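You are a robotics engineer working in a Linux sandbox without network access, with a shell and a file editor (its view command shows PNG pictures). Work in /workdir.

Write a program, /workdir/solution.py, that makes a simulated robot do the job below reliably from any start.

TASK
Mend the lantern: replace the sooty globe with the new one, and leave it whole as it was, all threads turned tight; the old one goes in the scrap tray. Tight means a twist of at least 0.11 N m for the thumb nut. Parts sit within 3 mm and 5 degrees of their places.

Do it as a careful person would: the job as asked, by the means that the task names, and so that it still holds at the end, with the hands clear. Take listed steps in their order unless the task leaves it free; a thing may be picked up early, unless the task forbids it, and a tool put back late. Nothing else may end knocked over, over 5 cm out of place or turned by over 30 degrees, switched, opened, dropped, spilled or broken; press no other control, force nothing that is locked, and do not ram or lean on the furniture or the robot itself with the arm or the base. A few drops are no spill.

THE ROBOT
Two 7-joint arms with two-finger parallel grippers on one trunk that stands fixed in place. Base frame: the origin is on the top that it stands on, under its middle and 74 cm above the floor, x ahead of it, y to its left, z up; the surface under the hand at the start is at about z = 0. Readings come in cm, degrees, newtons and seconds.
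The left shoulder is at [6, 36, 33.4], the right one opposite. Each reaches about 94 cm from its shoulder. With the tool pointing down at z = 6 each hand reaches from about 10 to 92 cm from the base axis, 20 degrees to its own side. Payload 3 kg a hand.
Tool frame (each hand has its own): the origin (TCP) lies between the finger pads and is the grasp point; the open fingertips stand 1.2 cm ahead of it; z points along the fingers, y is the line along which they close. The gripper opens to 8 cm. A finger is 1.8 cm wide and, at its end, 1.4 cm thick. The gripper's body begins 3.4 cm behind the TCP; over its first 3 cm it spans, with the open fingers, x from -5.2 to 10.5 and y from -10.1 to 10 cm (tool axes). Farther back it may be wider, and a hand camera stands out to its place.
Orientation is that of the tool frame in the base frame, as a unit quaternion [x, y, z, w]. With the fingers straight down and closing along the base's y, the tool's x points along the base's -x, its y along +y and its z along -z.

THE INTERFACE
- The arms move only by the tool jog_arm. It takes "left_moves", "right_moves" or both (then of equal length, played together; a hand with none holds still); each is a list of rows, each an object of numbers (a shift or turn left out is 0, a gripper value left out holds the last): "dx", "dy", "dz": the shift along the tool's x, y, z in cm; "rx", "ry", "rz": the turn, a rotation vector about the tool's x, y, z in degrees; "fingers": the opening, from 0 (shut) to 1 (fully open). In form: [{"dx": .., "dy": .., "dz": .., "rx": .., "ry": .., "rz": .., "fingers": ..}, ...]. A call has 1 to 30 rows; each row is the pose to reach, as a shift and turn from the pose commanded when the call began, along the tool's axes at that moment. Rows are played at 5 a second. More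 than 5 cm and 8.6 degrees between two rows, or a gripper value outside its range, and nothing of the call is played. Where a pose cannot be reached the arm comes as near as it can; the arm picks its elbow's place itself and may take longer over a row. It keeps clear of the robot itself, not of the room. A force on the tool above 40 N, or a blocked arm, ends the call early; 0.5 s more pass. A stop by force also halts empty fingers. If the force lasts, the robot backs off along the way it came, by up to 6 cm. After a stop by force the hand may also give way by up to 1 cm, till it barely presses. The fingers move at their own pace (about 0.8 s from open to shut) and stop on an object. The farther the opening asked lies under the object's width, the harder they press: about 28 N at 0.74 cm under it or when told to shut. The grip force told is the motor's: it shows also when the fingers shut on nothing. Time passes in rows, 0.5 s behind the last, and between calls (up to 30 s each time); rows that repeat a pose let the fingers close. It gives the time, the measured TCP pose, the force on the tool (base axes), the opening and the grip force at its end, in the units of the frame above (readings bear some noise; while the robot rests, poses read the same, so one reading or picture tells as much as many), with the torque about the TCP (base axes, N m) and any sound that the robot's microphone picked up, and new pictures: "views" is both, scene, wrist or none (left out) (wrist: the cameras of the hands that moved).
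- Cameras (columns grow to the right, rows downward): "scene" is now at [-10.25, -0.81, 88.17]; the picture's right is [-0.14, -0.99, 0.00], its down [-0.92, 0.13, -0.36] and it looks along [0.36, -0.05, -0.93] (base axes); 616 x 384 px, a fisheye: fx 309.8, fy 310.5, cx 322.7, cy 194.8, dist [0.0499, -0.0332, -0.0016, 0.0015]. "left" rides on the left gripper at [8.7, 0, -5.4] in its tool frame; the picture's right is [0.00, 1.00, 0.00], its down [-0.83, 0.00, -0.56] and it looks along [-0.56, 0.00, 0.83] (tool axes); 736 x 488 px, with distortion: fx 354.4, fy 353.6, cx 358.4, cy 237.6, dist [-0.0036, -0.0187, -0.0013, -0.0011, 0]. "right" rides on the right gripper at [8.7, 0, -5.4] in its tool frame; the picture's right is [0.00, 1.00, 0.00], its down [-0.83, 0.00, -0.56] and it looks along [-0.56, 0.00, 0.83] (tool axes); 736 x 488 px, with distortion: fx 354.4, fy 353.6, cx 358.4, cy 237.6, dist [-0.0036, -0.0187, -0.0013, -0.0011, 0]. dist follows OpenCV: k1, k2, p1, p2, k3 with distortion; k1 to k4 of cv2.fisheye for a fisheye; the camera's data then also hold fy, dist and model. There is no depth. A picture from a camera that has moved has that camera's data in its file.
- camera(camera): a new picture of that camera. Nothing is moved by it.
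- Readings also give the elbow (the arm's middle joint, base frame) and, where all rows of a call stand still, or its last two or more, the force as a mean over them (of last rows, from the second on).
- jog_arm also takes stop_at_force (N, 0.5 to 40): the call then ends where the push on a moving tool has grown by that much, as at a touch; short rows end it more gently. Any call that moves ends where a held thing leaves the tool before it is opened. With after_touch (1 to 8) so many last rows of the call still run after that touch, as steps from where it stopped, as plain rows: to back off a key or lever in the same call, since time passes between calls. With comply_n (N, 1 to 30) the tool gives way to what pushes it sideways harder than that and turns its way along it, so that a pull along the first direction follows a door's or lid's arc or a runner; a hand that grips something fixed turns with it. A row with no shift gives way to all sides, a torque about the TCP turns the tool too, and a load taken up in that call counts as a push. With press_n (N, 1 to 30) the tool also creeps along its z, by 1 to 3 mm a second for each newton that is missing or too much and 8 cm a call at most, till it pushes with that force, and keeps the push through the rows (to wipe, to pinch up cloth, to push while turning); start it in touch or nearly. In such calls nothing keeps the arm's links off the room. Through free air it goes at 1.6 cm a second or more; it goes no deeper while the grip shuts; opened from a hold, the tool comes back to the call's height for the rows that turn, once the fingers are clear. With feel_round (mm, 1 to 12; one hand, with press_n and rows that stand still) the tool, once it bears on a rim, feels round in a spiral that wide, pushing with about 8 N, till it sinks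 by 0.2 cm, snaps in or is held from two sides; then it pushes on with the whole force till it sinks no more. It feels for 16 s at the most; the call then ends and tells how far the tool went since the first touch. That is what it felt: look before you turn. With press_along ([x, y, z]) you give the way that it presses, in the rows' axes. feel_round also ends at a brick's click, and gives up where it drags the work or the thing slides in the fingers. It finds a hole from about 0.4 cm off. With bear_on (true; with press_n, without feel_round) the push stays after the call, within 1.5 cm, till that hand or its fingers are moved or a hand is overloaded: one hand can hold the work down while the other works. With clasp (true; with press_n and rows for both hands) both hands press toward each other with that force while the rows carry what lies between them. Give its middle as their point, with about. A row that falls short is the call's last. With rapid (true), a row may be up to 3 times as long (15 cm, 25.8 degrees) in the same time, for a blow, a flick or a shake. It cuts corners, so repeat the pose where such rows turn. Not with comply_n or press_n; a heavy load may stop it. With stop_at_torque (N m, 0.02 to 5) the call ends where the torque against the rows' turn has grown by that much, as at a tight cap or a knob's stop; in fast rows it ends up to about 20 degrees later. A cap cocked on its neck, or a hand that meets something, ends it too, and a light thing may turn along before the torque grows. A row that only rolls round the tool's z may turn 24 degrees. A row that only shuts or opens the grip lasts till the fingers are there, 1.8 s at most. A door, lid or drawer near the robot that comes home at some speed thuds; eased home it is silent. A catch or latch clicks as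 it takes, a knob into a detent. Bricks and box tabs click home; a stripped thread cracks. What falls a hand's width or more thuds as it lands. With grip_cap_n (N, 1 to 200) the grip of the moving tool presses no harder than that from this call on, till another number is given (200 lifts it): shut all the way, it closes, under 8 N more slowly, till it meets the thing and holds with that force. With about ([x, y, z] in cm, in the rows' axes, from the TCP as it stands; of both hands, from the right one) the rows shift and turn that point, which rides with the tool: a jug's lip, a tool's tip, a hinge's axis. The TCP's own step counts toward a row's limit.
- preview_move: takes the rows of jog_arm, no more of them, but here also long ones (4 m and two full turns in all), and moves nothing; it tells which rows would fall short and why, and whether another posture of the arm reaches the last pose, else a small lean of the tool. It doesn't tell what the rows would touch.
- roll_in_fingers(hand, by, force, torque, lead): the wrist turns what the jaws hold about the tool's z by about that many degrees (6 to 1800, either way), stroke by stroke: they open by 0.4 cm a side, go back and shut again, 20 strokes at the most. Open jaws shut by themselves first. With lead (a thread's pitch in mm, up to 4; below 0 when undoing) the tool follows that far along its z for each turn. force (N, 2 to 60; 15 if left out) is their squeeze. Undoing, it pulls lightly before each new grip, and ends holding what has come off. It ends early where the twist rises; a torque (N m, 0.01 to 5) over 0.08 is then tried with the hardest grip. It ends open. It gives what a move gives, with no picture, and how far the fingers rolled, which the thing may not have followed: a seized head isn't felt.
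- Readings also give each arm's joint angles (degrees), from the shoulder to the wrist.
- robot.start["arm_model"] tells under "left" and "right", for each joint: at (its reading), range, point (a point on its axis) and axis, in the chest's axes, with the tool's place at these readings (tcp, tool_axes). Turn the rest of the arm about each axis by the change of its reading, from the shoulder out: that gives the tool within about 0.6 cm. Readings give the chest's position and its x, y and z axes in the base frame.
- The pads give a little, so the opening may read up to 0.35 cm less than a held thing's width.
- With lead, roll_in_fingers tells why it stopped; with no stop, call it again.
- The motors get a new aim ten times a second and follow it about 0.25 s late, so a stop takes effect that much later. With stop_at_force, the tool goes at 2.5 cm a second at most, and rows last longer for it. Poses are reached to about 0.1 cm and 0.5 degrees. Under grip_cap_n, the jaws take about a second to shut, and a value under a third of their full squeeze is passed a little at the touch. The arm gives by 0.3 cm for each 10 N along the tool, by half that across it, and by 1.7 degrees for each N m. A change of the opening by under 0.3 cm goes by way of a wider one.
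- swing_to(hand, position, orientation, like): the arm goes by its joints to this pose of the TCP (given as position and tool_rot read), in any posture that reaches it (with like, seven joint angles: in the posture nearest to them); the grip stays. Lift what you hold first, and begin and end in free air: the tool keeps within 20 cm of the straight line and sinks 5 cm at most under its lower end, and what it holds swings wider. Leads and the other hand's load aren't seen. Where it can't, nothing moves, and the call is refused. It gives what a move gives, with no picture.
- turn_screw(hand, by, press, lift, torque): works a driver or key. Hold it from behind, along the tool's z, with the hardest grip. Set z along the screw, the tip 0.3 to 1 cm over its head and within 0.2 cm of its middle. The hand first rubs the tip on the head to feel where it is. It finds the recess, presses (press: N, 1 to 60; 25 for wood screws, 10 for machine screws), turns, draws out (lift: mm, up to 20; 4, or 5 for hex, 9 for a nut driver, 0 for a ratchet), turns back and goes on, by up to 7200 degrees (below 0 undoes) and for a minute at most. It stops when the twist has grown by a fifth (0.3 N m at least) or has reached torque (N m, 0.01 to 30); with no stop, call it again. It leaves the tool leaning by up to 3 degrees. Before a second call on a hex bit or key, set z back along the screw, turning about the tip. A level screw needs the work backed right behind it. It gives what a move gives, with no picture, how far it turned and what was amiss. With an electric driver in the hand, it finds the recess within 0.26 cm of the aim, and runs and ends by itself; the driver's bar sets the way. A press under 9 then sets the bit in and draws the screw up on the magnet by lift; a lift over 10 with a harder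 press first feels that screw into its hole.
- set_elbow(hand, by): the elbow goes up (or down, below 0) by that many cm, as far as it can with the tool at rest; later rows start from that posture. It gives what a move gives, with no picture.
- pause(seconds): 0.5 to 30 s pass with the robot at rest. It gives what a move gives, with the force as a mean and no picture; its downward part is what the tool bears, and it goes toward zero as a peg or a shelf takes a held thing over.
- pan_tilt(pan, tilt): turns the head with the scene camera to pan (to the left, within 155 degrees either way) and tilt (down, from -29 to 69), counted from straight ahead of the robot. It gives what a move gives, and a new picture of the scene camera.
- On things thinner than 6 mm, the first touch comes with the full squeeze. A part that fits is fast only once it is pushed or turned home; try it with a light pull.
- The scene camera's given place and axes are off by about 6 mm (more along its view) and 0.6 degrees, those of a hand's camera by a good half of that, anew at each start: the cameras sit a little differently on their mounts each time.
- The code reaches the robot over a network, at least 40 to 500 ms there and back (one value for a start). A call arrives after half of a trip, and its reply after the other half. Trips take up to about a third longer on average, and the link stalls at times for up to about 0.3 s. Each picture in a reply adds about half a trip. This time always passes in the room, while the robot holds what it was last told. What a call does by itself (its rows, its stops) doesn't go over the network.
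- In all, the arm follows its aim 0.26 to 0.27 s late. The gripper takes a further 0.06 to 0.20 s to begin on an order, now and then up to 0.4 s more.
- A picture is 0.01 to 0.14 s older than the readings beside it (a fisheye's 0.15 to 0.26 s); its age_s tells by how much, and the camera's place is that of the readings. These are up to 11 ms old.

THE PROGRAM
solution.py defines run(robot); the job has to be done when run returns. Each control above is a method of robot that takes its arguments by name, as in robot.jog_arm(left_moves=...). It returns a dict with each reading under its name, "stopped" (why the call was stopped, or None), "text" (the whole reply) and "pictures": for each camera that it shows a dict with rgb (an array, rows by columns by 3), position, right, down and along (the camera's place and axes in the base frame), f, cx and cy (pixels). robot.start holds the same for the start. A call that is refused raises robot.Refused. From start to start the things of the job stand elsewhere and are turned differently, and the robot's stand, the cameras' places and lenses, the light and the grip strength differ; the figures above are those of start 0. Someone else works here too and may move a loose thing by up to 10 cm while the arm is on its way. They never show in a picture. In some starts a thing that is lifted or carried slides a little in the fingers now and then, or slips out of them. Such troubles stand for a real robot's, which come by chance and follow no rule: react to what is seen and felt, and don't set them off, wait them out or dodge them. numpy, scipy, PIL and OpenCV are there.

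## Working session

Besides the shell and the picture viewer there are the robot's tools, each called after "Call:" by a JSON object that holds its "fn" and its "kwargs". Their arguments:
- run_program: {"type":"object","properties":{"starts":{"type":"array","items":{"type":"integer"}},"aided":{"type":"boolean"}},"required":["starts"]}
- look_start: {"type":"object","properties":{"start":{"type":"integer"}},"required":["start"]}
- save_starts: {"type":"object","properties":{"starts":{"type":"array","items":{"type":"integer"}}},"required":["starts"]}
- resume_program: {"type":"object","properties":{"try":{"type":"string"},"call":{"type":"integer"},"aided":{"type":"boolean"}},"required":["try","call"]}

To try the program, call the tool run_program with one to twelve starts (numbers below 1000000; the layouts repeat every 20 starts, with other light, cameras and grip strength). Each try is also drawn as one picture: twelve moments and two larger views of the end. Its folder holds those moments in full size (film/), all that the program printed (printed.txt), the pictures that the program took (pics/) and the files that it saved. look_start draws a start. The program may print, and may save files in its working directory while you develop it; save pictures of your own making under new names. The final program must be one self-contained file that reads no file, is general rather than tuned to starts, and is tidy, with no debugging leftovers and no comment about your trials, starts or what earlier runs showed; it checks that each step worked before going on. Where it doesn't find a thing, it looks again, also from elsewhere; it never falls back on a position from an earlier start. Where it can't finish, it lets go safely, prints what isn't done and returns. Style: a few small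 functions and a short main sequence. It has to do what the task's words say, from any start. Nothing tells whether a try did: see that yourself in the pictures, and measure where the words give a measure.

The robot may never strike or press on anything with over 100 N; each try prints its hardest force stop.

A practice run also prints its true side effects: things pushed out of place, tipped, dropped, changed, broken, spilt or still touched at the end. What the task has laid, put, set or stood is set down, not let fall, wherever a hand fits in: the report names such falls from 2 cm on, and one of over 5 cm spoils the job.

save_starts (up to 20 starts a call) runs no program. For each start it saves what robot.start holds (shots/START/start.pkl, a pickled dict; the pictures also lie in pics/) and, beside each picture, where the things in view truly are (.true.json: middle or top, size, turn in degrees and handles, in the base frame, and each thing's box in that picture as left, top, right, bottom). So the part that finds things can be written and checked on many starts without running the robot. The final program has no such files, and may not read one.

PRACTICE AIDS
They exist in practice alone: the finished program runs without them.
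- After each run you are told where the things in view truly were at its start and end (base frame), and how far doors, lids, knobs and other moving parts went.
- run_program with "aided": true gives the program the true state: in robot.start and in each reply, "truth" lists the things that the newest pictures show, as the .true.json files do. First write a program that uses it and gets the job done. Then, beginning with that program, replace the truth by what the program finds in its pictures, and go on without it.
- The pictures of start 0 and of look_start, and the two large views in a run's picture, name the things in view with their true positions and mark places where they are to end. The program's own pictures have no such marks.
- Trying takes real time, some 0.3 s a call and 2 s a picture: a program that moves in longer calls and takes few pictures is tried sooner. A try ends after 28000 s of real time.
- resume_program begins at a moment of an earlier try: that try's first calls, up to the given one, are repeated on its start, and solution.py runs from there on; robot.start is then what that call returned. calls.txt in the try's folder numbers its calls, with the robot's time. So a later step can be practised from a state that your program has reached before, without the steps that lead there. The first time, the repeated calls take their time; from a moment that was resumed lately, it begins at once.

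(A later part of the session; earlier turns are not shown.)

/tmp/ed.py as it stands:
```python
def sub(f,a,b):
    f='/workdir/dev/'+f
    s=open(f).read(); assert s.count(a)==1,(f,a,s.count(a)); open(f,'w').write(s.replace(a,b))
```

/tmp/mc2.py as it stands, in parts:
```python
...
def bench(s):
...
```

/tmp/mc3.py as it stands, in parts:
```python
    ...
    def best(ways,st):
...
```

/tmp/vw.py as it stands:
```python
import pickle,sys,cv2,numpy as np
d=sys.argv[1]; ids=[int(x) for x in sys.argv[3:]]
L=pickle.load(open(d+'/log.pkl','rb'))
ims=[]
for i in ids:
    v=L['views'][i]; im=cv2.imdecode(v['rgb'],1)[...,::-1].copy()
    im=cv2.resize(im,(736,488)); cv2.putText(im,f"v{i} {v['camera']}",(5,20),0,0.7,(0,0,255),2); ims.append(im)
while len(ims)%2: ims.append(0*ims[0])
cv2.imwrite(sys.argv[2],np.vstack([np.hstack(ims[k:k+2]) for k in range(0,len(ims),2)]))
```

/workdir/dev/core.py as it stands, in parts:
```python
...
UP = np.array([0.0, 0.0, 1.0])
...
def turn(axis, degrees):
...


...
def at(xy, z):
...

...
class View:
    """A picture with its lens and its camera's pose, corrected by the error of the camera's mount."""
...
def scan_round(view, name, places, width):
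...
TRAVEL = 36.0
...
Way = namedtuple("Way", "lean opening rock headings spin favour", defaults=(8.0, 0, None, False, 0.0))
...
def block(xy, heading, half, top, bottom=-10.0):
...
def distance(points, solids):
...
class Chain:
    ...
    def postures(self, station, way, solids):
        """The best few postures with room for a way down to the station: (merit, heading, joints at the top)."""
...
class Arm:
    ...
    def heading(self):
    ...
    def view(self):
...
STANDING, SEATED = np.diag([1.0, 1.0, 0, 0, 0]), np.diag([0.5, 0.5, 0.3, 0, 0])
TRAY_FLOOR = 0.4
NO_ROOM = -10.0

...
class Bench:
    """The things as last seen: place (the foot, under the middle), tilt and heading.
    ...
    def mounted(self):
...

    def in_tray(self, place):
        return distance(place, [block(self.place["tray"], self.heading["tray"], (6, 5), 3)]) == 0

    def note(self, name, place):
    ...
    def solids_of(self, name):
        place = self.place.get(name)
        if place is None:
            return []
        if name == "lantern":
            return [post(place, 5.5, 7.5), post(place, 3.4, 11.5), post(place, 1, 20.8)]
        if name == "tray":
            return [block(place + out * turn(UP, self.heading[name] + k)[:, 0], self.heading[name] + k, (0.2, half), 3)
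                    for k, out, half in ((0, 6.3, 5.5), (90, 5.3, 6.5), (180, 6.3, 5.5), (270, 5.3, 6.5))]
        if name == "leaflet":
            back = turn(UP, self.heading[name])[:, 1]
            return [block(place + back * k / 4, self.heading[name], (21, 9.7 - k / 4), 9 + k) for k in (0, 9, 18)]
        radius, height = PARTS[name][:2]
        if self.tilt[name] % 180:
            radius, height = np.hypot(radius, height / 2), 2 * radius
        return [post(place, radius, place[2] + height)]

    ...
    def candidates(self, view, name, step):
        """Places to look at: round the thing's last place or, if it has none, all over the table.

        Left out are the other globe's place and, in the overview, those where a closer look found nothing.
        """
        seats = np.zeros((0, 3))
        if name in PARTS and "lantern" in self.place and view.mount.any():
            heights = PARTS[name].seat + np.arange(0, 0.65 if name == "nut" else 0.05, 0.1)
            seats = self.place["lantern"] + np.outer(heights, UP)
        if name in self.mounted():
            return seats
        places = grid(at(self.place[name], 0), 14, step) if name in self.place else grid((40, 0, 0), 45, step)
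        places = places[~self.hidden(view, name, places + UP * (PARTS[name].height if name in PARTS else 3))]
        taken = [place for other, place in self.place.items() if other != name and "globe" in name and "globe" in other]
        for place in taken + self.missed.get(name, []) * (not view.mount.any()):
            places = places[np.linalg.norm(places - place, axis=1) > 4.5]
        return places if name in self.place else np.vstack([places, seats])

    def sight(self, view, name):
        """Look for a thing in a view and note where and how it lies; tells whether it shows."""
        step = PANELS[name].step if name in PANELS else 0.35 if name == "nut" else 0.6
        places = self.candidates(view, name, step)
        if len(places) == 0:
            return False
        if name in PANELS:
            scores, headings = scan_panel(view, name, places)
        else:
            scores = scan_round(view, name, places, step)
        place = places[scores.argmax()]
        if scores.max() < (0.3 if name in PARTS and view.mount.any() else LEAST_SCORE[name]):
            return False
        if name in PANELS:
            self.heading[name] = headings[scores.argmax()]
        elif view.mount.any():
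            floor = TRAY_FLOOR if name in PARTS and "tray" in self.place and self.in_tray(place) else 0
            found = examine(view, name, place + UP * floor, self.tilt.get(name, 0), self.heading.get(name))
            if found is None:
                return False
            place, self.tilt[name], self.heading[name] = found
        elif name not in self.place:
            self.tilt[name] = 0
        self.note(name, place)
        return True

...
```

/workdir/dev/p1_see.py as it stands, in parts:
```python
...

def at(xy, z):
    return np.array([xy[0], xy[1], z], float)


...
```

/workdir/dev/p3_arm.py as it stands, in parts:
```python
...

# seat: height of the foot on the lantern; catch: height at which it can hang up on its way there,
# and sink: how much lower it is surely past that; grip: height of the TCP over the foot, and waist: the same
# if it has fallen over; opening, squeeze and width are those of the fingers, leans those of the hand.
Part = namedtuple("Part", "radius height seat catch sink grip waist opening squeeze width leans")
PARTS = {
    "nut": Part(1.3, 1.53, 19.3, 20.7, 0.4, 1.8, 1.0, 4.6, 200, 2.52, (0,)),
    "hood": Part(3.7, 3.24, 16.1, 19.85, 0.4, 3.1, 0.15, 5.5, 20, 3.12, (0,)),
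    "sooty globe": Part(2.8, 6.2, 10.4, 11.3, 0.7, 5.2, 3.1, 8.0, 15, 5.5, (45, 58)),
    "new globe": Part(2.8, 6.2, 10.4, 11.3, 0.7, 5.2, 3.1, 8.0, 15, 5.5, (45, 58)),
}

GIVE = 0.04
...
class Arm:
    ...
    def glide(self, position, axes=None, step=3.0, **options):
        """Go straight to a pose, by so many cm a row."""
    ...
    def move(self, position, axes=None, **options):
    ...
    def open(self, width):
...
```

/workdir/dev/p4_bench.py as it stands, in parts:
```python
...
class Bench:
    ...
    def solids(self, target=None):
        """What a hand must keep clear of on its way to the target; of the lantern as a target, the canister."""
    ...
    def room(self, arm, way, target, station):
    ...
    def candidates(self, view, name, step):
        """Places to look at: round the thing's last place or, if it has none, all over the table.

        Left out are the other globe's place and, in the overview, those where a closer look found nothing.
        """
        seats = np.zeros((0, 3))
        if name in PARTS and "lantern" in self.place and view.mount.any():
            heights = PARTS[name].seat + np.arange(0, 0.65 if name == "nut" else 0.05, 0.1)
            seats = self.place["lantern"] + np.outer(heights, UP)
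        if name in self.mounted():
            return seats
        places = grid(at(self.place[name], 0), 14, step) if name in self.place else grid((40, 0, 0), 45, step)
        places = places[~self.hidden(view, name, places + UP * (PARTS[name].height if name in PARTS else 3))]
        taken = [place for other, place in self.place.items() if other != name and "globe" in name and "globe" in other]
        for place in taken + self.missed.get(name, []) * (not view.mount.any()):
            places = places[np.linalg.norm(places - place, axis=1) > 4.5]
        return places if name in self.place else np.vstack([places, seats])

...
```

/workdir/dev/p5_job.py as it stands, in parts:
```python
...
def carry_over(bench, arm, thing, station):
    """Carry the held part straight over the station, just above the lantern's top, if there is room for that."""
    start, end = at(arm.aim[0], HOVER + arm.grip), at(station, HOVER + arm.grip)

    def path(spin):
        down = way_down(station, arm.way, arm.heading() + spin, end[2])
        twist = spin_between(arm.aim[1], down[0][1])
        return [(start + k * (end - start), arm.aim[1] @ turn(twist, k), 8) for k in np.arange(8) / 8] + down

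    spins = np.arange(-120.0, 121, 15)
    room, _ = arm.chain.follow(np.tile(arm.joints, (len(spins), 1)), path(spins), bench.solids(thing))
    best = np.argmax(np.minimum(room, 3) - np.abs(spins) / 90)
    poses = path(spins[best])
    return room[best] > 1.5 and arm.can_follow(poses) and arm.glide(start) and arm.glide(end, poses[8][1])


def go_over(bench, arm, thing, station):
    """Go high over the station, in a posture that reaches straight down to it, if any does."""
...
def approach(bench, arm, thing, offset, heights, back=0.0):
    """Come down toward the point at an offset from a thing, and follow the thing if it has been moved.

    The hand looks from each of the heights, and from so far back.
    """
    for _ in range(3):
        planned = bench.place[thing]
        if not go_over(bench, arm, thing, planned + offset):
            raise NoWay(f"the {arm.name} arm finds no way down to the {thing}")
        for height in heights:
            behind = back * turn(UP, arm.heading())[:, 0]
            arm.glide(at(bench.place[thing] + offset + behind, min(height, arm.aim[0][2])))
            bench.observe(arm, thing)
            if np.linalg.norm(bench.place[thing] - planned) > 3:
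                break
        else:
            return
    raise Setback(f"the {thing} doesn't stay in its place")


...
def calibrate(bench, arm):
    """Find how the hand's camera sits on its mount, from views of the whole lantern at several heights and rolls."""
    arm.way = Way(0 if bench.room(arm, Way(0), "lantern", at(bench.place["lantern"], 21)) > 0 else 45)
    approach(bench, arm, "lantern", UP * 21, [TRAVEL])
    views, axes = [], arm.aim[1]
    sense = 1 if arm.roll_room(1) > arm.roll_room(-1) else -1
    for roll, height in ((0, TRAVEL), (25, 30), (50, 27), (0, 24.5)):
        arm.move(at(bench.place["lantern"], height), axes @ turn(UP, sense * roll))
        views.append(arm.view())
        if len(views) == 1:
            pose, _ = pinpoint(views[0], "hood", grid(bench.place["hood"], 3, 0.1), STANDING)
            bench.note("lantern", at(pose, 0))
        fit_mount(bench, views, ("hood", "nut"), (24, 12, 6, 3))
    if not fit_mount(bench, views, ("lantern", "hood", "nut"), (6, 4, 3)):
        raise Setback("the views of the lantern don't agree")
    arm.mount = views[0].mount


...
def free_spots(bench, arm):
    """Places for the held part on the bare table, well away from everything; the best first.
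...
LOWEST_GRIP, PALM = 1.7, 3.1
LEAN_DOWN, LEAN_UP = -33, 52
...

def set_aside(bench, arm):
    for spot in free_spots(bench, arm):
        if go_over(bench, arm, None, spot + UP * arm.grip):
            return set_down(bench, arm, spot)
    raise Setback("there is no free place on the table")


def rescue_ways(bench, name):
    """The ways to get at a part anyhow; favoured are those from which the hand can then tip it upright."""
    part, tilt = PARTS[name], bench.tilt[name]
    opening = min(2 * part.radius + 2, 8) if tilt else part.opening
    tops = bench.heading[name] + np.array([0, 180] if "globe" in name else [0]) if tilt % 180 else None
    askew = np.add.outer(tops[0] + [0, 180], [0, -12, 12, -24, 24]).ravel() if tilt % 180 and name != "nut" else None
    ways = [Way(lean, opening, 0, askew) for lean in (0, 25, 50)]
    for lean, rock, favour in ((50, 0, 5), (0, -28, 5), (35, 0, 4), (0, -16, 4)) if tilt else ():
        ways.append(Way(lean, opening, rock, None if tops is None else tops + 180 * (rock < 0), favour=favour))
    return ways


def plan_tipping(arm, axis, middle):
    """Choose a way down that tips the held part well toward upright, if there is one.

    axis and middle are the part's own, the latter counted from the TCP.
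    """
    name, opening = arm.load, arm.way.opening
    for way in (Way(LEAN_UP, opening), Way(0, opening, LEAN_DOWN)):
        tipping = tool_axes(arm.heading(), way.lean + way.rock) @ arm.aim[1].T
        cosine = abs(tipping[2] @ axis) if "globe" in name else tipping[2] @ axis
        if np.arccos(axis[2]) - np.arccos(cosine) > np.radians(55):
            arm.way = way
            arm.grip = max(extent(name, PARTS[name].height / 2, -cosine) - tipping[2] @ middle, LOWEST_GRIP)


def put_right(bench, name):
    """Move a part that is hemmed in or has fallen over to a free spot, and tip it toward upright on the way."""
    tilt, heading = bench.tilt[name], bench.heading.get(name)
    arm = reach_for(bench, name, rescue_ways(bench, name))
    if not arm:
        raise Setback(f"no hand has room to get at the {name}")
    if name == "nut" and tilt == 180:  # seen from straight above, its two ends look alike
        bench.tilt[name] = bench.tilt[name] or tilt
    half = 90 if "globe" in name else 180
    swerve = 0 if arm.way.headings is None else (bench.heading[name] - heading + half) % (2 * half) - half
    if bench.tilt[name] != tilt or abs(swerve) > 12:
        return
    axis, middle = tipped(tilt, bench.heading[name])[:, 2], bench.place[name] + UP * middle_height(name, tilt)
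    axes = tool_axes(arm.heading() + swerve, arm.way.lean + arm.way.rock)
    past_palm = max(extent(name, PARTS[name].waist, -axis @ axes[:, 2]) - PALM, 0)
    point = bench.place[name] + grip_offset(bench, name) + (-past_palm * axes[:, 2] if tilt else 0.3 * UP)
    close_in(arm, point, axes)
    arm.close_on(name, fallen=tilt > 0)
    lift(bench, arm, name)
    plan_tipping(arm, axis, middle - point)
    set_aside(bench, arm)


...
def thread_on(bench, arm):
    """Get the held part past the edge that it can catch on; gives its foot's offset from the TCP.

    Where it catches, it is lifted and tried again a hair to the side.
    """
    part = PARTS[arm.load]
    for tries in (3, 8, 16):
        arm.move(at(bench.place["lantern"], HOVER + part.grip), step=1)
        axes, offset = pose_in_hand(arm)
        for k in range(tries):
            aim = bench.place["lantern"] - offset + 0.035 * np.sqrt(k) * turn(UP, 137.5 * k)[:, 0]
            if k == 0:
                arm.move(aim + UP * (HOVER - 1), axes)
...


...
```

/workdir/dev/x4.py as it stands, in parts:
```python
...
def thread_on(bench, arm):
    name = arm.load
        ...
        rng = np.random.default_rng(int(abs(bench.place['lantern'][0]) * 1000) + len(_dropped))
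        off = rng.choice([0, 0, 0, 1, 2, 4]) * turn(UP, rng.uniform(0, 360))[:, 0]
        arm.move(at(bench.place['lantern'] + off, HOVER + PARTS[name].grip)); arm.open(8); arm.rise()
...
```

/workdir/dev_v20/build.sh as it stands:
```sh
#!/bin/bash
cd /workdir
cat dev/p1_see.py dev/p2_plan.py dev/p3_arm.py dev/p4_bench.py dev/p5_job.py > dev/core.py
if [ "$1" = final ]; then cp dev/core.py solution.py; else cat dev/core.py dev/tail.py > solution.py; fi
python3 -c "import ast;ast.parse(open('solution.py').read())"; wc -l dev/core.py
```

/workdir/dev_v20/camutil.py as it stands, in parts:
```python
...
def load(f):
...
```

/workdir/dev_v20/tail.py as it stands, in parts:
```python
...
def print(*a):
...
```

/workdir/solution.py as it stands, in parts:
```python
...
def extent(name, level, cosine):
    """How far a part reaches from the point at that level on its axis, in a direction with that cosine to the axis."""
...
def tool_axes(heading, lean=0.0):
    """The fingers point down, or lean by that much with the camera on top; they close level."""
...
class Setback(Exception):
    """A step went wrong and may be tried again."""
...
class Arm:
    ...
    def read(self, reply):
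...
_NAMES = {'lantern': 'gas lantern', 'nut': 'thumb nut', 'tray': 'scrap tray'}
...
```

```bash
cd /workdir; n=$(grep -n "dropped nut" runs/025_start40/log.txt | head -1 | cut -d: -f1); sed -n "$((n)),\$p" runs/025_start40/log.txt | grep "sight.* nut\|Setback\|options\|close_on\|rock" | cut -c1-140 | head -70
```

```text
Setback: dropped.
      sight v81 call 402 nut False score 0.11 None lie 0 0.0 true [45.9  -1.7   0.05] tilt 180
      sight v82 call 405 nut False score 0.41 None lie 0 0.0 
      sight v83 call 407 nut False score 0.40 None lie 0 0.0 
      sight v84 call 409 nut False score 0.39 None lie 0 0.0 
      sight v85 call 411 nut True score 0.75 [45.51 -1.65  0.  ] lie 0 0.0 true [45.9  -1.7   0.05] tilt 180
   options nut [] 
   options nut [('right', 50, 0)] [np.float64(-0.1)]
      sight v86 call 417 nut True score 0.78 [45.97 -1.87  0.  ] lie 0 0.0 true [45.9  -1.7   0.05] tilt 180
      sight v87 call 419 nut True score 0.94 [45.94 -1.79  0.  ] lie 0 0.0 true [45.9  -1.7   0.05] tilt 180
      sight v88 call 421 nut True score 1.00 [45.89 -1.76  0.  ] lie 180 0.0 true [45.9  -1.7   0.05] tilt 180
   options nut [('right', 35, 0), ('left', 35, 0), ('right', 50, 0), ('right', 50, 0)] [np.float64(-0.2)]
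      sight v89 call 427 nut True score 0.70 [45.93 -1.83  0.  ] lie 0 0.0 true [45.9  -1.7   0.05] tilt 180
      sight v90 call 429 nut True score 0.87 [45.93 -1.78  0.  ] lie 0 0.0 true [45.9  -1.7   0.05] tilt 180
      sight v91 call 431 nut True score 0.97 [45.92 -1.74  0.  ] lie 180 0.0 true [45.9  -1.7   0.05] tilt 180
435  827.4 r close_on<put_right       p[46.02 -1.76  1.71] F[ 0.3 -0.3  0.3] Mz0.06 w2.43 g44.3 q7 -38 
   options lantern [('right', 0, 0), ('left', 0, 0)] [np.float64(6.0)]
441  844.8 r rock<set_down            p[40.98 16.96  5.78] F[ 0.1 -0.9 -0.2] Mz0.01 w2.43 g44.0 q7 -188 
445  855.7 r rock<let_go              p[41.08 17.    6.75] F[ 0.7 -0.9  0.7] Mz0.0 w4.66 g0.1 q7 -193 
      sight v92 call 446 nut True score 0.94 [40.13 16.06  0.  ] lie 180 0.0 true [40.7  16.8   0.55] tilt 90
   options nut [('right', 50, 0), ('left', 50, 0), ('right', 35, 0), ('left', 35, 0), ('left', 0, -16), ('right', 25, 0), ('left', 0, -28), 
      sight v93 call 452 nut True score 0.43 [40.38 16.73  0.  ] lie 90 233.0 true [40.7  16.8   0.55] tilt 90
      sight v94 call 454 nut True score 0.52 [40.45 16.74  0.  ] lie 90 235.0 true [40.7  16.8   0.55] tilt 90
      sight v95 call 456 nut True score 0.61 [40.59 16.87  0.  ] lie 90 235.0 true [40.7  16.8   0.55] tilt 90
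   options nut [('right', 25, 0), ('right', 50, 0), ('left', 25, 0), ('left', 50, 0), ('left', 0, 0), ('left', 0, -16), ('right', 0, 0)] [np
      sight v96 call 462 nut True score 0.43 [40.41 16.91  0.  ] lie 90 234.0 true [40.7  16.8   0.55] tilt 90
      sight v97 call 464 nut True score 0.53 [40.49 16.91  0.  ] lie 90 235.0 true [40.7  16.8   0.55] tilt 90
      sight v98 call 466 nut False score 0.17 [40.49 16.91  0.  ] lie 90 235.0 true [50.4  17.7   0.55] tilt 90
Setback: the nut isn't where it was.
      sight v99 call 469 nut True score 0.42 [50.12 17.71  0.  ] lie 90 160.0 true [50.4  17.7   0.55] tilt 90
   options nut [('left', 50, 0), ('right', 0, 0), ('left', 0, 0), ('right', 35, 0), ('right', 25, 0), ('left', 25, 0), ('right', 50, 0), ('r
      sight v100 call 475 nut True score 0.45 [50.68 17.58  0.  ] lie 90 168.0 true [50.4  17.7   0.55] tilt 90
      sight v101 call 477 nut True score 0.53 [50.58 17.66  0.  ] lie 90 166.0 true [50.4  17.7   0.55] tilt 90
      sight v102 call 479 nut True score 0.59 [50.51 17.71  0.  ] lie 90 166.0 true [50.4  17.7   0.55] tilt 90
483  946.2 l close_on<put_right       p[50.24 17.72  1.71] F[ 0.3 -0.1  0.2] Mz0.01 w1.47 g44.7 q7 26 
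   options lantern [('left', 0, 0), ('right', 0, 0)] [np.float64(6.0)]
      sight v103 call 492 nut True score 0.59 [38.13 17.17  0.  ] lie 90 147.0 true [38.1  17.2   0.55] tilt 90
   options nut [('left', 25, 0), ('left', 50, 0), ('left', 0, 0), ('right', 25, 0), ('left', 0, -16), ('right', 50, 0), ('right', 50, 0), ('
      sight v104 call 498 nut True score 0.40 [38.21 17.14  0.  ] lie 90 150.0 true [38.1  17.2   0.55] tilt 90
      sight v105 call 500 nut True score 0.51 [38.14 17.14  0.  ] lie 90 148.0 true [38.1  17.2   0.55] tilt 90
      sight v106 call 502 nut True score 0.57 [38.14 17.2   0.  ] lie 90 148.0 true [38.1  17.2   0.55] tilt 90
506  993.4 l close_on<put_right       p[38.05 17.29  1.7 ] F[-0.2  0.4  1.7] Mz0.01 w1.46 g44.2 q7 23 
   options lantern [('left', 0, 0), ('right', 0, 0)] [np.float64(6.0)]
      sight v107 call 515 nut True score 0.57 [38.35 17.86  0.  ] lie 90 158.0 true [38.3  17.8   0.55] tilt 90
   options nut [('left', 0, 0), ('left', 25, 0), ('left', 50, 0), ('right', 25, 0), ('left', 0, -16), ('right', 50, 0), ('right', 0, 0), ('r
      sight v108 call 521 nut True score 0.46 [38.29 17.81  0.  ] lie 90 158.0 true [38.3  17.8   0.55] tilt 90
      sight v109 call 523 nut True score 0.52 [38.3  17.85  0.  ] lie 90 162.0 true [38.3  17.8   0.55] tilt 90
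      sight v110 call 525 nut True score 0.60 [38.33 17.86  0.  ] lie 90 164.0 true [38.3  17.8   0.55] tilt 90
529 1042.6 l close_on<put_right       p[38.16 17.9   1.72] F[ 0.  -0.3  0.6] Mz0.01 w1.49 g44.1 q7 -42 
   options lantern [('left', 0, 0), ('right', 0, 0)] [np.float64(6.0)]
      sight v111 call 538 nut True score 0.55 [37.91 16.34  0.  ] lie 90 168.0 true [37.9  16.3   0.55] tilt 90
   options nut [('left', 25, 0), ('left', 50, 0), ('left', 0, 0), ('right', 25, 0), ('left', 0, -16), ('right', 50, 0), ('right', 0, 0)] [np
      sight v112 call 544 nut True score 0.42 [38.05 16.23  0.  ] lie 90 168.0 true [37.9  16.3   0.55] tilt 90
      sight v113 call 546 nut True score 0.52 [38.01 16.33  0.  ] lie 90 172.0 true [37.9  16.3   0.55] tilt 90
      sight v114 call 548 nut True score 0.58 [37.98 16.35  0.  ] lie 90 170.0 true [37.9  16.3   0.55] tilt 90
552 1092.6 l close_on<put_right       p[37.7  16.41  1.75] F[0.6 0.2 1.2] Mz-0.01 w1.47 g43.4 q7 24 
   options lantern [('left', 0, 0), ('right', 0, 0)] [np.float64(6.0)]
      sight v115 call 561 nut True score 0.58 [37.97 17.02  0.  ] lie 90 168.0 true [37.9  17.    0.55] tilt 90
   options nut [('left', 0, -16), ('left', 25, 0), ('left', 0, 0), ('left', 50, 0), ('right', 25, 0), ('right', 50, 0), ('right', 0, 0)] [np
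      sight v116 call 567 nut True score 0.51 [37.83 16.98  0.  ] lie 90 167.0 true [37.9  17.    0.55] tilt 90
      sight v117 call 569 nut True score 0.56 [37.93 17.    0.  ] lie 90 165.0 true [37.9  17.    0.55] tilt 90
      sight v118 call 571 nut True score 0.94 [37.99 16.99  0.  ] lie 90 170.0 true [37.9  17.    0.55] tilt 90
573 1135.6 l rock<close_in            p[37.65 17.09  6.22] F[ 0.7  0.8 -0.5] Mz0.02 w4.56 g0.1 q7 49 
576 1141.0 l close_on<put_right       p[37.81 17.09  1.64] F[-0.5 -0.2  0.4] Mz-0.02 w2.48 g44.2 q7 54 
   options lantern [('left', 0, 0), ('right', 0, 0)] [np.float64(6.0)]
      sight v119 call 585 nut True score 1.00 [38.19 17.23  0.  ] lie 0 0.0 true [38.2  17.2   0.05] tilt 0
   options nut [('left', 0, 0), ('right', 0, 0)] [np.float64(5.7), np.float64(6.0)]
      sight v120 call 591 nut True score 0.75 [38.1  17.28  0.  ] lie 0 0.0 true [38.2  17.2   0.05] tilt 0
      sight v121 call 593 nut True score 0.86 [38.14 17.29  0.  ] lie 0 0.0 true [38.2  17.2   0.05] tilt 0
      sight v122 call 595 nut True score 0.92 [38.19 17.33  0.  ] lie 0 0.0 true [38.2  17.2   0.05] tilt 0
```

```bash
cd /workdir; grep -n "sight v62" -B5 runs/025_start48/log.txt | cut -c1-170; python3 /tmp/vw.py runs/025_start48 /tmp/a.png 61 62; python3 -c "
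import cv2; im=cv2.imread('/tmp/a.png'); cv2.imwrite('/tmp/a.png', cv2.resize(im,None,fx=0.7,fy=0.7))"
```

```text
428-        fit examine v[62] hood [ 24.49 -11.71   0.4    0.     0.  ] seen 0.16 err [-8.61 -3.91 -0.2 ] tilt 123 yaw -20.0
429-        match hood 0.24 [ 24.03 -13.34   0.4 ] 0 0.0
430-        match hood 0.30 [ 25.31 -14.37   0.4 ] 123 23.0
431-        match hood 0.32 [ 26.08 -12.63   0.4 ] 180 0.0
432-        match hood 0.18 [ 25.74 -13.41   0.4 ] 123 122.0
433:      sight v62 call 323 hood False score 0.54 [33.03 -7.83  0.  ] lie 123 115.0 true [33.1 -7.8  0.6] tilt 123
```

View /tmp/a.png

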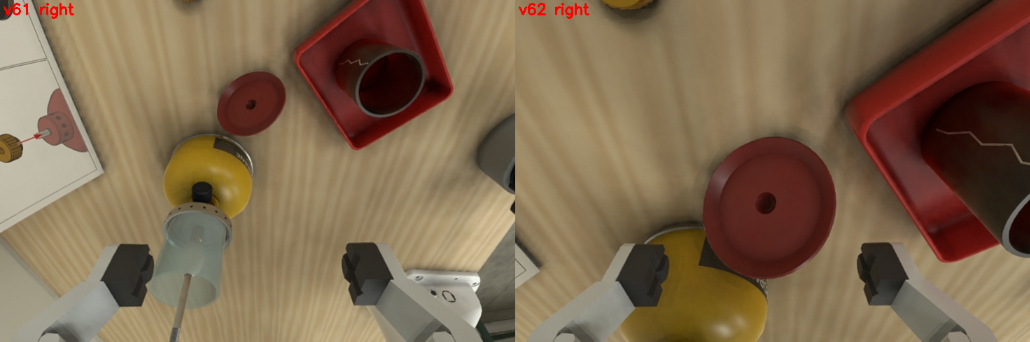

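```bash
cd /workdir; cp -r dev dev_v21; cat > /tmp/e.py <<'EOF'
import sys; sys.path.insert(0,'/tmp')
from ed import sub
# calibration
sub('p5_job.py','''    """Find how the hand's camera sits on its mount, from views of the whole lantern at several heights and rolls."""''',
'''    """Find how the hand's camera sits on its mount, from views of the whole lantern from above and from aside."""''')
sub('p5_job.py','''    for roll, height in ((0, TRAVEL), (25, 30), (50, 27), (0, 24.5)):
        arm.move(at(bench.place["lantern"], height), axes @ turn(UP, sense * roll))
''','''    for roll, aside, height in ((0, 0, TRAVEL), (25, 0, 30), (50, 8, 30), (50, -8, 30), (0, 0, 27), (0, 0, 24.5)):
        rolled = turn(UP, -sense * roll) @ axes
        arm.glide(at(bench.place["lantern"] + aside * rolled[:, 1], height), rolled)
''')
# spiral
sub('p3_arm.py','''# seat: height of the foot on the lantern; catch: height at which it can hang up on its way there,
# and sink: how much lower it is surely past that; grip: height of the TCP over the foot, and waist: the same
# if it has fallen over; opening, squeeze and width are those of the fingers, leans those of the hand.
Part = namedtuple("Part", "radius height seat catch sink grip waist opening squeeze width leans")
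PARTS = {
    "nut": Part(1.3, 1.53, 19.3, 20.7, 0.4, 1.8, 1.0, 4.6, 200, 2.52, (0,)),
    "hood": Part(3.7, 3.24, 16.1, 19.85, 0.4, 3.1, 0.15, 5.5, 20, 3.12, (0,)),
    "sooty globe": Part(2.8, 6.2, 10.4, 11.3, 0.7, 5.2, 3.1, 8.0, 15, 5.5, (45, 58)),
    "new globe": Part(2.8, 6.2, 10.4, 11.3, 0.7, 5.2, 3.1, 8.0, 15, 5.5, (45, 58)),
}
''','''# seat: height of the foot on the lantern; catch: height at which it can hang up on its way there, sink: how much
# lower it is surely past that, play: how near it must be aimed; grip: height of the TCP over the foot, waist: the
# same if it has fallen over; opening, squeeze and width are those of the fingers, leans those of the hand.
Part = namedtuple("Part", "radius height seat catch sink play grip waist opening squeeze width leans")
GLOBE = Part(2.8, 6.2, 10.4, 11.3, 0.7, 0.11, 5.2, 3.1, 8.0, 15, 5.5, (45, 58))
PARTS = {
    "nut": Part(1.3, 1.53, 19.3, 20.7, 0.4, 0.035, 1.8, 1.0, 4.6, 200, 2.52, (0,)),
    "hood": Part(3.7, 3.24, 16.1, 19.85, 0.4, 0.035, 3.1, 0.15, 5.5, 20, 3.12, (0,)),
    "sooty globe": GLOBE,
    "new globe": GLOBE,
}
''')
sub('p5_job.py','0.035 * np.sqrt(k)','part.play * np.sqrt(k)')
EOF
python3 /tmp/e.py; grep -n "axes @ turn(UP, sense" dev_v21/p5_job.py; grep -h "options lantern\|calibrate<look" runs/02[23]*/log.txt | grep -c calibrate; python3 - <<'EOF'
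import pickle,glob,numpy as np
from scipy.spatial.transform import Rotation as R
n={}
for d in sorted(glob.glob('/workdir/runs/02[235]*')):
    L=pickle.load(open(d+'/log.pkl','rb'))
    for m in L['moves']:
        if m[3][0]=='calibrate':
            lean=round(np.degrees(np.arccos(-R.from_quat(m[6]).as_matrix()[2,2]))/5)*5
            n.setdefault(lean,set()).add((d[-11:],m[1]))
print({k:len(v) for k,v in n.items()}); print([v for k,v in n.items() if k>5])
EOF
```

```text
120:        arm.move(at(bench.place["lantern"], height), axes @ turn(UP, sense * roll))
160<stdin>:8: RuntimeWarning: invalid value encountered in arccos
Traceback (most recent call last):
  File "<stdin>", line 8, in <module>
ValueError: cannot convert float NaN to integer
```

```bash
cd /workdir; python3 - <<'EOF'
import pickle,glob,numpy as np
from scipy.spatial.transform import Rotation as R
n={}
for d in sorted(glob.glob('/workdir/runs/02[0235]*')+glob.glob('/workdir/runs/01[89]*')):
    try: L=pickle.load(open(d+'/log.pkl','rb'))
    except Exception: continue
    for m in L.get('moves',[]):
        if m[3][0]=='calibrate':
            lean=round(np.degrees(np.arccos(min(1,-R.from_quat(m[6]).as_matrix()[2,2])))/5)*5
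            n.setdefault(lean,set()).add((d[-11:],m[1]))
print({k:len(v) for k,v in n.items()}); print([v for k,v in n.items() if k>5])
EOF
```

```text
{0: 52, 45: 6}
[{('/022_start6', 'left'), ('/020_start5', 'left'), ('022_start32', 'left'), ('023_start43', 'left'), ('022_start23', 'left'), ('023_start45', 'left')}]
```

```bash
cd /workdir; cat > /tmp/e.py <<'EOF'
import sys; sys.path.insert(0,'/tmp')
from ed import sub
sub('p5_job.py','''    for roll, aside, height in ((0, 0, TRAVEL), (25, 0, 30), (50, 8, 30), (50, -8, 30), (0, 0, 27), (0, 0, 24.5)):
        rolled = turn(UP, -sense * roll) @ axes
        arm.glide(at(bench.place["lantern"] + aside * rolled[:, 1], height), rolled)
''','''    for roll, aside, height in ((0, 0, TRAVEL), (25, 0, 30), (0, 8, 30), (0, -8, 30), (50, 0, 27), (0, 0, 24.5)):
        arm.glide(at(bench.place["lantern"] + aside * axes[:, 1], height), axes @ turn(UP, sense * roll))
''')
# candidates: rim, hood vs tray
sub('p4_bench.py','''        Left out are the other globe's place and, in the overview, those where a closer look found nothing.
        """''','''        Left out are the other globe's place, for the hood the tray (which is just as red) and, in the overview,
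        the places where a closer look found nothing. A globe may also have landed on the tray's rim.
        """''')
sub('p4_bench.py','''            places = places[np.linalg.norm(places - place, axis=1) > 4.5]
        return places if''','''            places = places[np.linalg.norm(places - place, axis=1) > 4.5]
        if name == "hood" and "tray" in self.place:
            places = places[~self.in_tray(places, margin=2.5)]
        if "globe" in name and "tray" in self.place and view.mount.any():
            places = np.vstack([places, places[distance(places, self.solids_of("tray")) < 2.5] + UP * TRAY_RIM])
        return places if''')
sub('p4_bench.py','''    def in_tray(self, place):
        return distance(place, [block(self.place["tray"], self.heading["tray"], (6, 5), 3)]) == 0
''','''    def in_tray(self, place, margin=0.0):
        return distance(place, [block(self.place["tray"], self.heading["tray"], (6, 5), 1)]) <= margin
''')
sub('p4_bench.py','TRAY_FLOOR = 0.4\n','TRAY_FLOOR, TRAY_RIM = 0.4, 3.0\n')
sub('p4_bench.py','''            return [block(place + out * turn(UP, self.heading[name] + k)[:, 0], self.heading[name] + k, (0.2, half), 3)
                    for k, out, half in ((0, 6.3, 5.5), (90, 5.3, 6.5), (180, 6.3, 5.5), (270, 5.3, 6.5))]
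''','''            sides = zip(self.heading[name] + np.arange(0, 360, 90), (6.3, 5.3) * 2, (5.5, 6.5) * 2)
            return [block(place + out * turn(UP, k)[:, 0], k, (0.2, half), TRAY_RIM) for k, out, half in sides]
''')
sub('p4_bench.py','''            scores = scan_round(view, name, places, step)
''','''            scores = scan_round(view, name, places, step) - 0.15 * (places[:, 2] == TRAY_RIM)
''')
EOF
python3 /tmp/e.py; dev/build.sh; cat > /tmp/rs.py <<'EOF'
# replay sights with the current code:  rs.py name RUNDIR...
import pickle,sys,cv2,numpy as np
sys.path.insert(0,'/workdir/dev')
from core import *
np.set_printoptions(suppress=True,precision=1,linewidth=200)
N={'nut':'thumb nut'}
pat=sys.argv[1]; tot=bad=0
for d in sys.argv[2:]:
    L=pickle.load(open(d+'/log.pkl','rb')); tilts={}
    for e in L['events']:
        if e[0]!='sight' or pat not in e[3]: continue
        _,i,mount,name,(place,heading),ok,after,score=e
        v=dict(L['views'][i]); t=v['truth'].get(N.get(name,name))
        v['rgb']=cv2.imdecode(v['rgb'],1); V=View(v,mount)
        b=Bench.__new__(Bench); b.place,b.heading,b.missed=dict(place),dict(heading),{}; b.tilt=dict.fromkeys(PARTS,0)
        if name in b.mounted(): continue
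        b.tilt[name]=tilts.get(name,0)
        if b.heading.get(name) is None: b.tilt[name]=0
        r=b.sight(V,name); tilts[name]=b.tilt[name]; tot+=1
        true=None if not t else np.array([*t['centre'][:2],t['centre'][2]-t['size'][2]/2])
        tol=1.0 if mount.any() else 4
        good=r and true is not None and np.linalg.norm((b.place[name]-true)[:2])<tol and (not mount.any() or abs(b.place[name][2]-true[2])<1)
        was=ok and true is not None and np.linalg.norm((after-true)[:2])<tol and (not mount.any() or abs(after[2]-true[2])<1)
        if not good and (true is not None or r):
            bad+=1; print(d[-11:],'v',i,v['camera'],name,r,b.place.get(name) if r else '',b.tilt[name],'true',true,t and t['tilt'],'WAS GOOD' if was else '')
print(tot,bad)
EOF
export OMP_NUM_THREADS=1; (python3 /tmp/rs.py hood runs/025_start41 runs/025_start48 > /tmp/o1 2>&1 &) ; python3 /tmp/rs.py sooty runs/025_start42; sleep 5; cat /tmp/o1
```

```text
1226 dev/core.py
025_start42 v 30 left sooty globe False  0 true [ 22.9 -10.2   3. ] 0 
025_start42 v 32 right sooty globe True [22.6 -9.9  0. ] 0 true [ 22.9 -10.2   3. ] 0 
025_start42 v 34 right sooty globe True [ 22.2 -11.1   0. ] 0 true [ 22.9 -10.2   3. ] 0 
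025_start42 v 37 right sooty globe True [27.   9.1  0. ] 0 true [ 22.9 -10.2   3. ] 0 
025_start42 v 38 right sooty globe False  0 true [ 22.9 -10.2   3. ] 0 
025_start42 v 39 right sooty globe True [ 22.4 -11.8   0. ] 0 true [ 22.9 -10.2   3. ] 0 
025_start42 v 40 right sooty globe True [ 23.2 -10.    0. ] 0 true [ 22.9 -10.2   3. ] 0 
025_start42 v 42 right sooty globe True [ 22.5 -11.3   0. ] 0 true [ 22.9 -10.2   3. ] 0 
025_start42 v 43 right sooty globe True [ 23.2 -10.2   0. ] 0 true [ 22.9 -10.2   3. ] 0 
025_start42 v 45 left sooty globe True [22.6 -9.3  0.4] 0 true [ 22.9 -10.2   3. ] 0 
025_start42 v 48 left sooty globe True [ 24.3 -10.1   0. ] 0 true [ 22.9 -10.2   3. ] 0 
025_start42 v 49 left sooty globe True [ 37.4 -24.8   0. ] 0 true [ 22.9 -10.2   3. ] 0 
025_start42 v 50 left sooty globe False  0 true [ 22.9 -10.2   3. ] 0 
025_start42 v 51 left sooty globe False  0 true [ 22.9 -10.2   3. ] 0 
025_start42 v 55 left sooty globe True [ 21.9 -12.4   0. ] 0 true [ 22.9 -10.2   3. ] 0 
025_start42 v 57 left sooty globe True [ 22.9 -10.7   0. ] 0 true [ 22.9 -10.2   3. ] 0 
025_start42 v 58 left sooty globe True [10.8 -8.4  0. ] 0 true [ 22.9 -10.2   3. ] 0 
025_start42 v 59 left sooty globe True [ 24.5 -10.2   0. ] 0 true [ 22.9 -10.2   3. ] 0 
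025_start42 v 60 left sooty globe True [ 37.6 -24.9   0. ] 0 true [ 22.9 -10.2   3. ] 0 
025_start42 v 61 left sooty globe False  0 true [ 22.9 -10.2   3. ] 0 
025_start42 v 62 left sooty globe False  0 true [ 22.9 -10.2   3. ] 0 
025_start42 v 66 left sooty globe True [ 21.9 -12.4   0. ] 0 true [ 22.9 -10.2   3. ] 0 
025_start42 v 68 left sooty globe True [25.9  1.9  0. ] 0 true [ 22.9 -10.2   3. ] 0 
025_start42 v 69 left sooty globe True [ 22.7 -11.6   0. ] 0 true [ 22.9 -10.2   3. ] 0 
025_start42 v 70 left sooty globe True [ 23.4 -10.1   0. ] 0 true [ 22.9 -10.2   3. ] 0 
025_start42 v 72 left sooty globe True [ 26.8 -30.2   0. ] 0 true [ 22.9 -10.2   3. ] 0 
025_start42 v 73 left sooty globe False  0 true [ 22.9 -10.2   3. ] 0 
025_start42 v 74 left sooty globe False  0 true [ 22.9 -10.2   3. ] 0 
025_start42 v 78 left sooty globe True [ 21.9 -12.4   0. ] 0 true [ 22.9 -10.2   3. ] 0 
025_start42 v 81 left sooty globe False  0 true [ 22.9 -10.2   3. ] 0 
025_start42 v 85 left sooty globe True [ 21.9 -12.4   0. ] 0 true [ 22.9 -10.2   3. ] 0 
58 31
```

```bash
cd /workdir; python3 /tmp/vw.py runs/025_start42 /tmp/a.png 30 32 33 36 37 38; python3 -c "
import cv2; im=cv2.imread('/tmp/a.png'); cv2.imwrite('/tmp/a.png', cv2.resize(im,None,fx=0.8,fy=0.8))"; cat /tmp/o1
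```

```text
025_start41 v 82 right hood False  0 true [36.1 -2.6  0.6] 123 
025_start41 v 83 right hood False  0 true [36.1 -2.6  0.6] 123 
82 2
```

View /tmp/a.png

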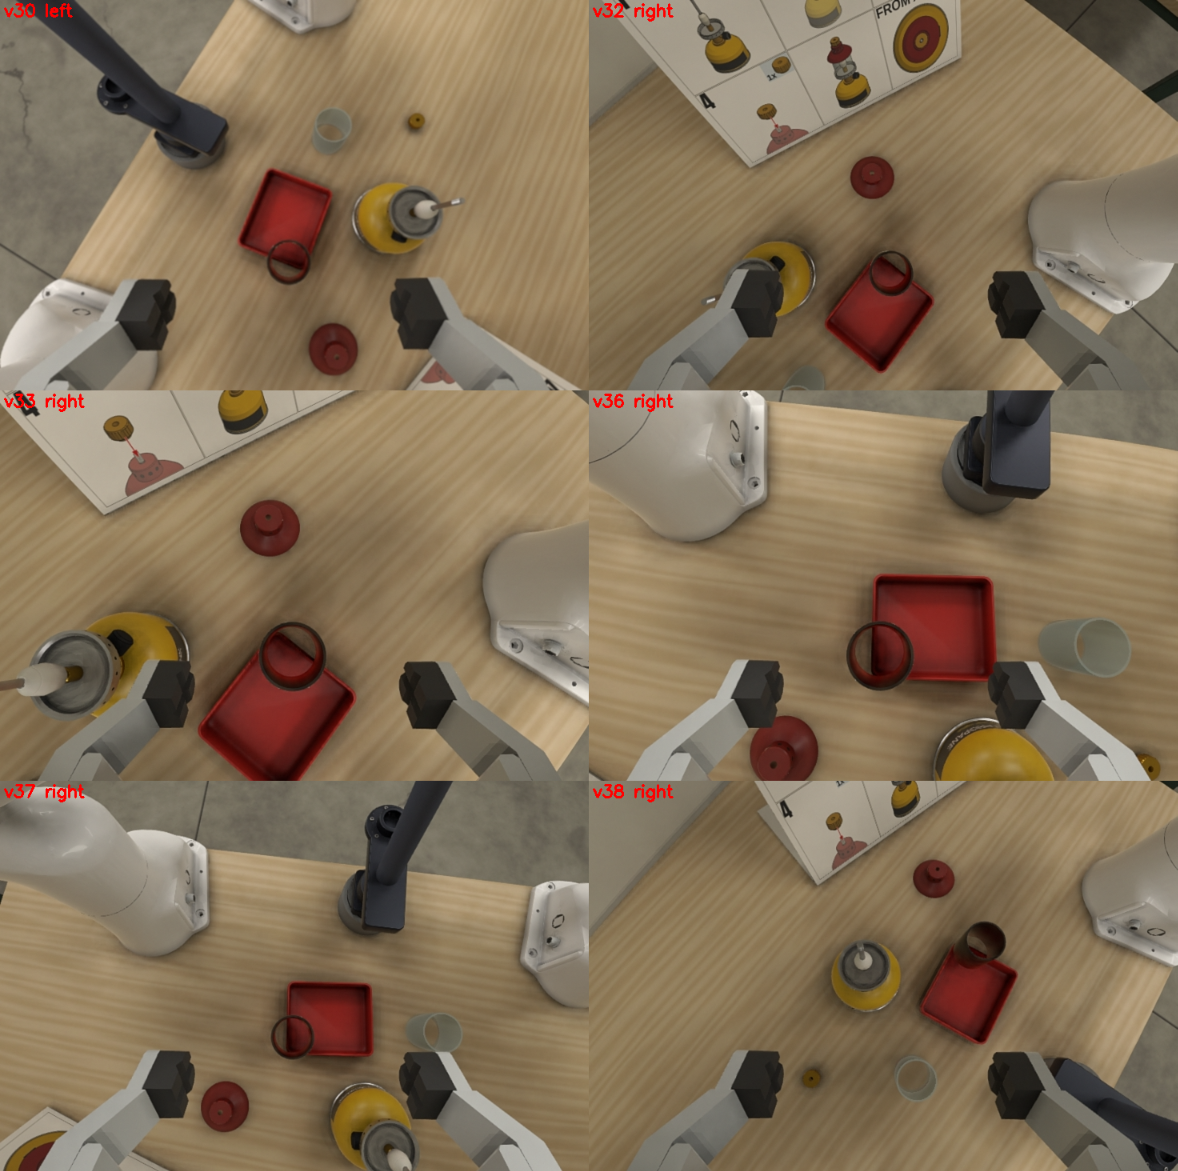

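```bash
cd /workdir; cat > /tmp/e.py <<'EOF'
import sys; sys.path.insert(0,'/tmp')
from ed import sub
sub('p4_bench.py','''        Left out are the other globe's place, for the hood the tray (which is just as red) and, in the overview,
        the places where a closer look found nothing. A globe may also have landed on the tray's rim.
''','''        Left out are, for a globe, the other parts' places; for the hood, the tray, which is just as red; and in
        the overview, the places where a closer look found nothing. A globe may also have landed on the tray's rim.
''')
sub('p4_bench.py','''        taken = [place for other, place in self.place.items() if other != name and "globe" in name and "globe" in other]
''','''        taken = [self.place[other] for other in PARTS if other in self.place and other != name and "globe" in name]
''')
sub('p5_job.py','''            if np.linalg.norm(bench.place[thing] - planned) > 3:''','''            if np.linalg.norm((bench.place[thing] - planned)[:2]) > 3:''')
sub('p5_job.py','''    spins = np.arange(-120.0, 121, 15)
''','''    spins = np.arange(-120.0, 121, 15) if arm.way.headings is None else wrap(arm.way.headings - arm.heading())
''')
sub('p1_see.py','''def at(xy, z):''','''def wrap(degrees, period=360):
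    return (degrees + period / 2) % period - period / 2


def at(xy, z):''')
sub('p5_job.py','''    half = 90 if "globe" in name else 180
    swerve = 0 if arm.way.headings is None else (bench.heading[name] - heading + half) % (2 * half) - half
''','''    swerve = 0 if arm.way.headings is None else wrap(bench.heading[name] - heading, 180 if "globe" in name else 360)
''')
sub('p5_job.py','''def set_aside(bench, arm):
    for spot in free_spots(bench, arm):
        if go_over(bench, arm, None, spot + UP * arm.grip):
''','''def turn_for_tipping(bench, arm, station, top):
    """Head the way down so that the held part, whose top points that way, comes to lie handy for tipping."""
    askew = np.degrees(np.arctan2(top[1], top[0])) - arm.heading()
    handy = [heading for other in bench.arms for _, heading, _ in other.chain.postures(station, Way(50), bench.solids())]
    way = arm.way._replace(headings=np.array(handy) - askew)
    arm.way = way if handy and bench.room(arm, way, None, station) > 1 else way._replace(headings=None)


def set_aside(bench, arm, top=UP):
    for spot in free_spots(bench, arm):
        if abs(top[2]) < 0.45 or top[2] < 0 and "globe" not in arm.load:
            turn_for_tipping(bench, arm, spot + UP * arm.grip, top)
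        if go_over(bench, arm, None, spot + UP * arm.grip):
''')
EOF
python3 /tmp/e.py; cat dev/x3.py
```

```text
def _tip(bench, name, again=False):
    part = PARTS[name]
    opening = min(2 * part.radius + 2, 8) if name != 'hood' else 5.5
    hs = np.array([bench.heading[name] + 180]) if again else None
    arm = reach_for(bench, name, [Way(50, opening, 0, hs)])
    if not arm: return print('! no way to tip', name)
    close_in(arm, bench.place[name] + grip_offset(bench, name) + (0.3 * UP if name == 'hood' else 0))
    arm.close_on(name, again); lift(bench, arm, name)
    arm.way = Way(0, opening, -33); arm.grip = {'nut': 1.7, 'hood': 3.7}.get(name, 4.0)
    rng = np.random.default_rng(_STATE['calls'])
    spots = free_spots(bench, arm)
    for _ in range(rng.integers(1, 6)): spot = next(spots)
    arm.way = arm.way._replace(headings=rng.uniform(0, 360, 5))
    if not go_over(bench, arm, None, spot + UP * arm.grip):
        arm.way = arm.way._replace(headings=None); go_over(bench, arm, None, spot + UP * arm.grip)
    arm.way = arm.way._replace(headings=None)
    set_down(bench, arm, spot); arm.rise()
def _report(bench, arm, name, what):
    t = _STATE['truth'].get(_NAMES.get(name, name), {})
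    print('!', what, name, arm.name, arm.way[:3], 'seen as', bench.place.get(name), bench.tilt[name], bench.heading.get(name), 'true', t.get('centre'), t.get('tilt'), 'clock', _STATE['clock'])
_set_down = set_down
def set_down(bench, arm, spot):
    name = arm.load
    try: _set_down(bench, arm, spot)
    finally: _report(bench, arm, name, 'set')
_plan = plan_tipping
def plan_tipping(arm, *a):
    w = arm.way; _plan(arm, *a); print('! picked', arm.load, w[:3], 'width', arm.width, '->', arm.way[:3], round(arm.grip, 2))
def _safe(f, bench, name, *a):
    for _ in range(3):
        try:
            free_hands(bench); find(bench, name); return f(bench, name, *a)
        except Setback as e: print('Setback', e)
def _exp(robot):
    bench = Bench(robot); find(bench)
    for name in ("sooty globe", "hood", "nut"): bench.note(name, at(bench.place["lantern"], PARTS[name].seat))
    find(bench, "new globe"); look_over(bench, None)
    carry_out(bench, take_off, 'nut'); carry_out(bench, take_off, 'hood')
    for name in ('nut', 'hood', 'new globe'):
        _safe(_tip, bench, name)
        if name == 'nut' and bench.tilt[name] == 90: _safe(_tip, bench, name, True)
        print('! --- righting', name)
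        arm = _safe(fetch, bench, name)
        if arm: _report(bench, arm, name, 'fetched')
    withdraw(bench)
_run = _exp
```

```bash
cd /workdir; cat > /tmp/e.py <<'EOF'
import sys,re; sys.path.insert(0,'/tmp')
from ed import sub
s=open('/workdir/dev/p5_job.py').read()
a=s.index('def turn_for_tipping'); b=s.index('def rescue_ways')
s=s[:a]+'''def set_aside(bench, arm, top=UP):
    """Set the held part down on a free spot; if it won't stand, its top is turned a way that is handy for tipping."""
    askew = np.degrees(np.arctan2(top[1], top[0])) - arm.heading()
    arm.way = plain = Way(*arm.way[:3])
    for spot in free_spots(bench, arm):
        station, solids = spot + UP * arm.grip, bench.solids()
        if top[2] < 0.45:
            handy = [best[1] for other in bench.arms for best in other.chain.postures(station, Way(50), solids)]
            turned = plain._replace(headings=np.array(handy) - askew)
            arm.way = turned if handy and bench.room(arm, turned, None, station) > 1 else plain
        if go_over(bench, arm, None, station):
            return set_down(bench, arm, spot)
    raise Setback("there is no free place on the table")


'''+s[b:]
a=s.index('def plan_tipping'); b=s.index('def put_right')
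s=s[:a]+'''def plan_tipping(arm, axis, middle):
    """Choose a way down that tips the held part well toward upright, if there is one; gives its axis after that.

    axis and middle are the part's own, the latter counted from the TCP.
    """
    name, opening = arm.load, arm.way.opening
    for way in (Way(LEAN_UP, opening), Way(0, opening, LEAN_DOWN)):
        tipping = tool_axes(arm.heading(), way.lean + way.rock) @ arm.aim[1].T
        top = tipping @ axis * (-1 if "globe" in name and tipping[2] @ axis < 0 else 1)
        if np.arccos(axis[2]) - np.arccos(top[2]) > np.radians(55):
            arm.way = way
            arm.grip = max(extent(name, PARTS[name].height / 2, -top[2]) - tipping[2] @ middle, LOWEST_GRIP)
            return top
    return axis


'''+s[b:]
open('/workdir/dev/p5_job.py','w').write(s)
sub('p5_job.py','''    plan_tipping(arm, axis, middle - point)
    set_aside(bench, arm)
''','''    set_aside(bench, arm, plan_tipping(arm, axis, middle - point))
''')
EOF
python3 /tmp/e.py; sed -i 's/w = arm.way; _plan(arm, \*a); print(\(.*\))$/w = arm.way; r = _plan(arm, *a); print(\1); return r/' dev/x3.py; grep -n "_plan(" dev/x3.py
cat >> dev/x4.py <<'EOF'
_set_down = set_down
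def set_down(bench, arm, spot):
    name = arm.load; w = arm.way
    try: _set_down(bench, arm, spot)
    finally:
        t = _STATE['truth'].get(_NAMES.get(name, name), {})
        if len(_dropped): print('! set', name, arm.name, w[:3], w.headings is not None, 'seen', bench.tilt[name], 'true', t.get('centre'), t.get('tilt'), 'clock', _STATE['clock'])
EOF
sed -i 's/rng.choice(\[0, 0, 0, 1, 2, 4\])/rng.choice([1, 2, 3, 4, 6, 8])/' dev/x4.py
dev/build.sh; cat dev/x4.py >> solution.py
```

```text
29:    w = arm.way; r = _plan(arm, *a); print('! picked', arm.load, w[:3], 'width', arm.width, '->', arm.way[:3], round(arm.grip, 2)); return r
1238 dev/core.py
```

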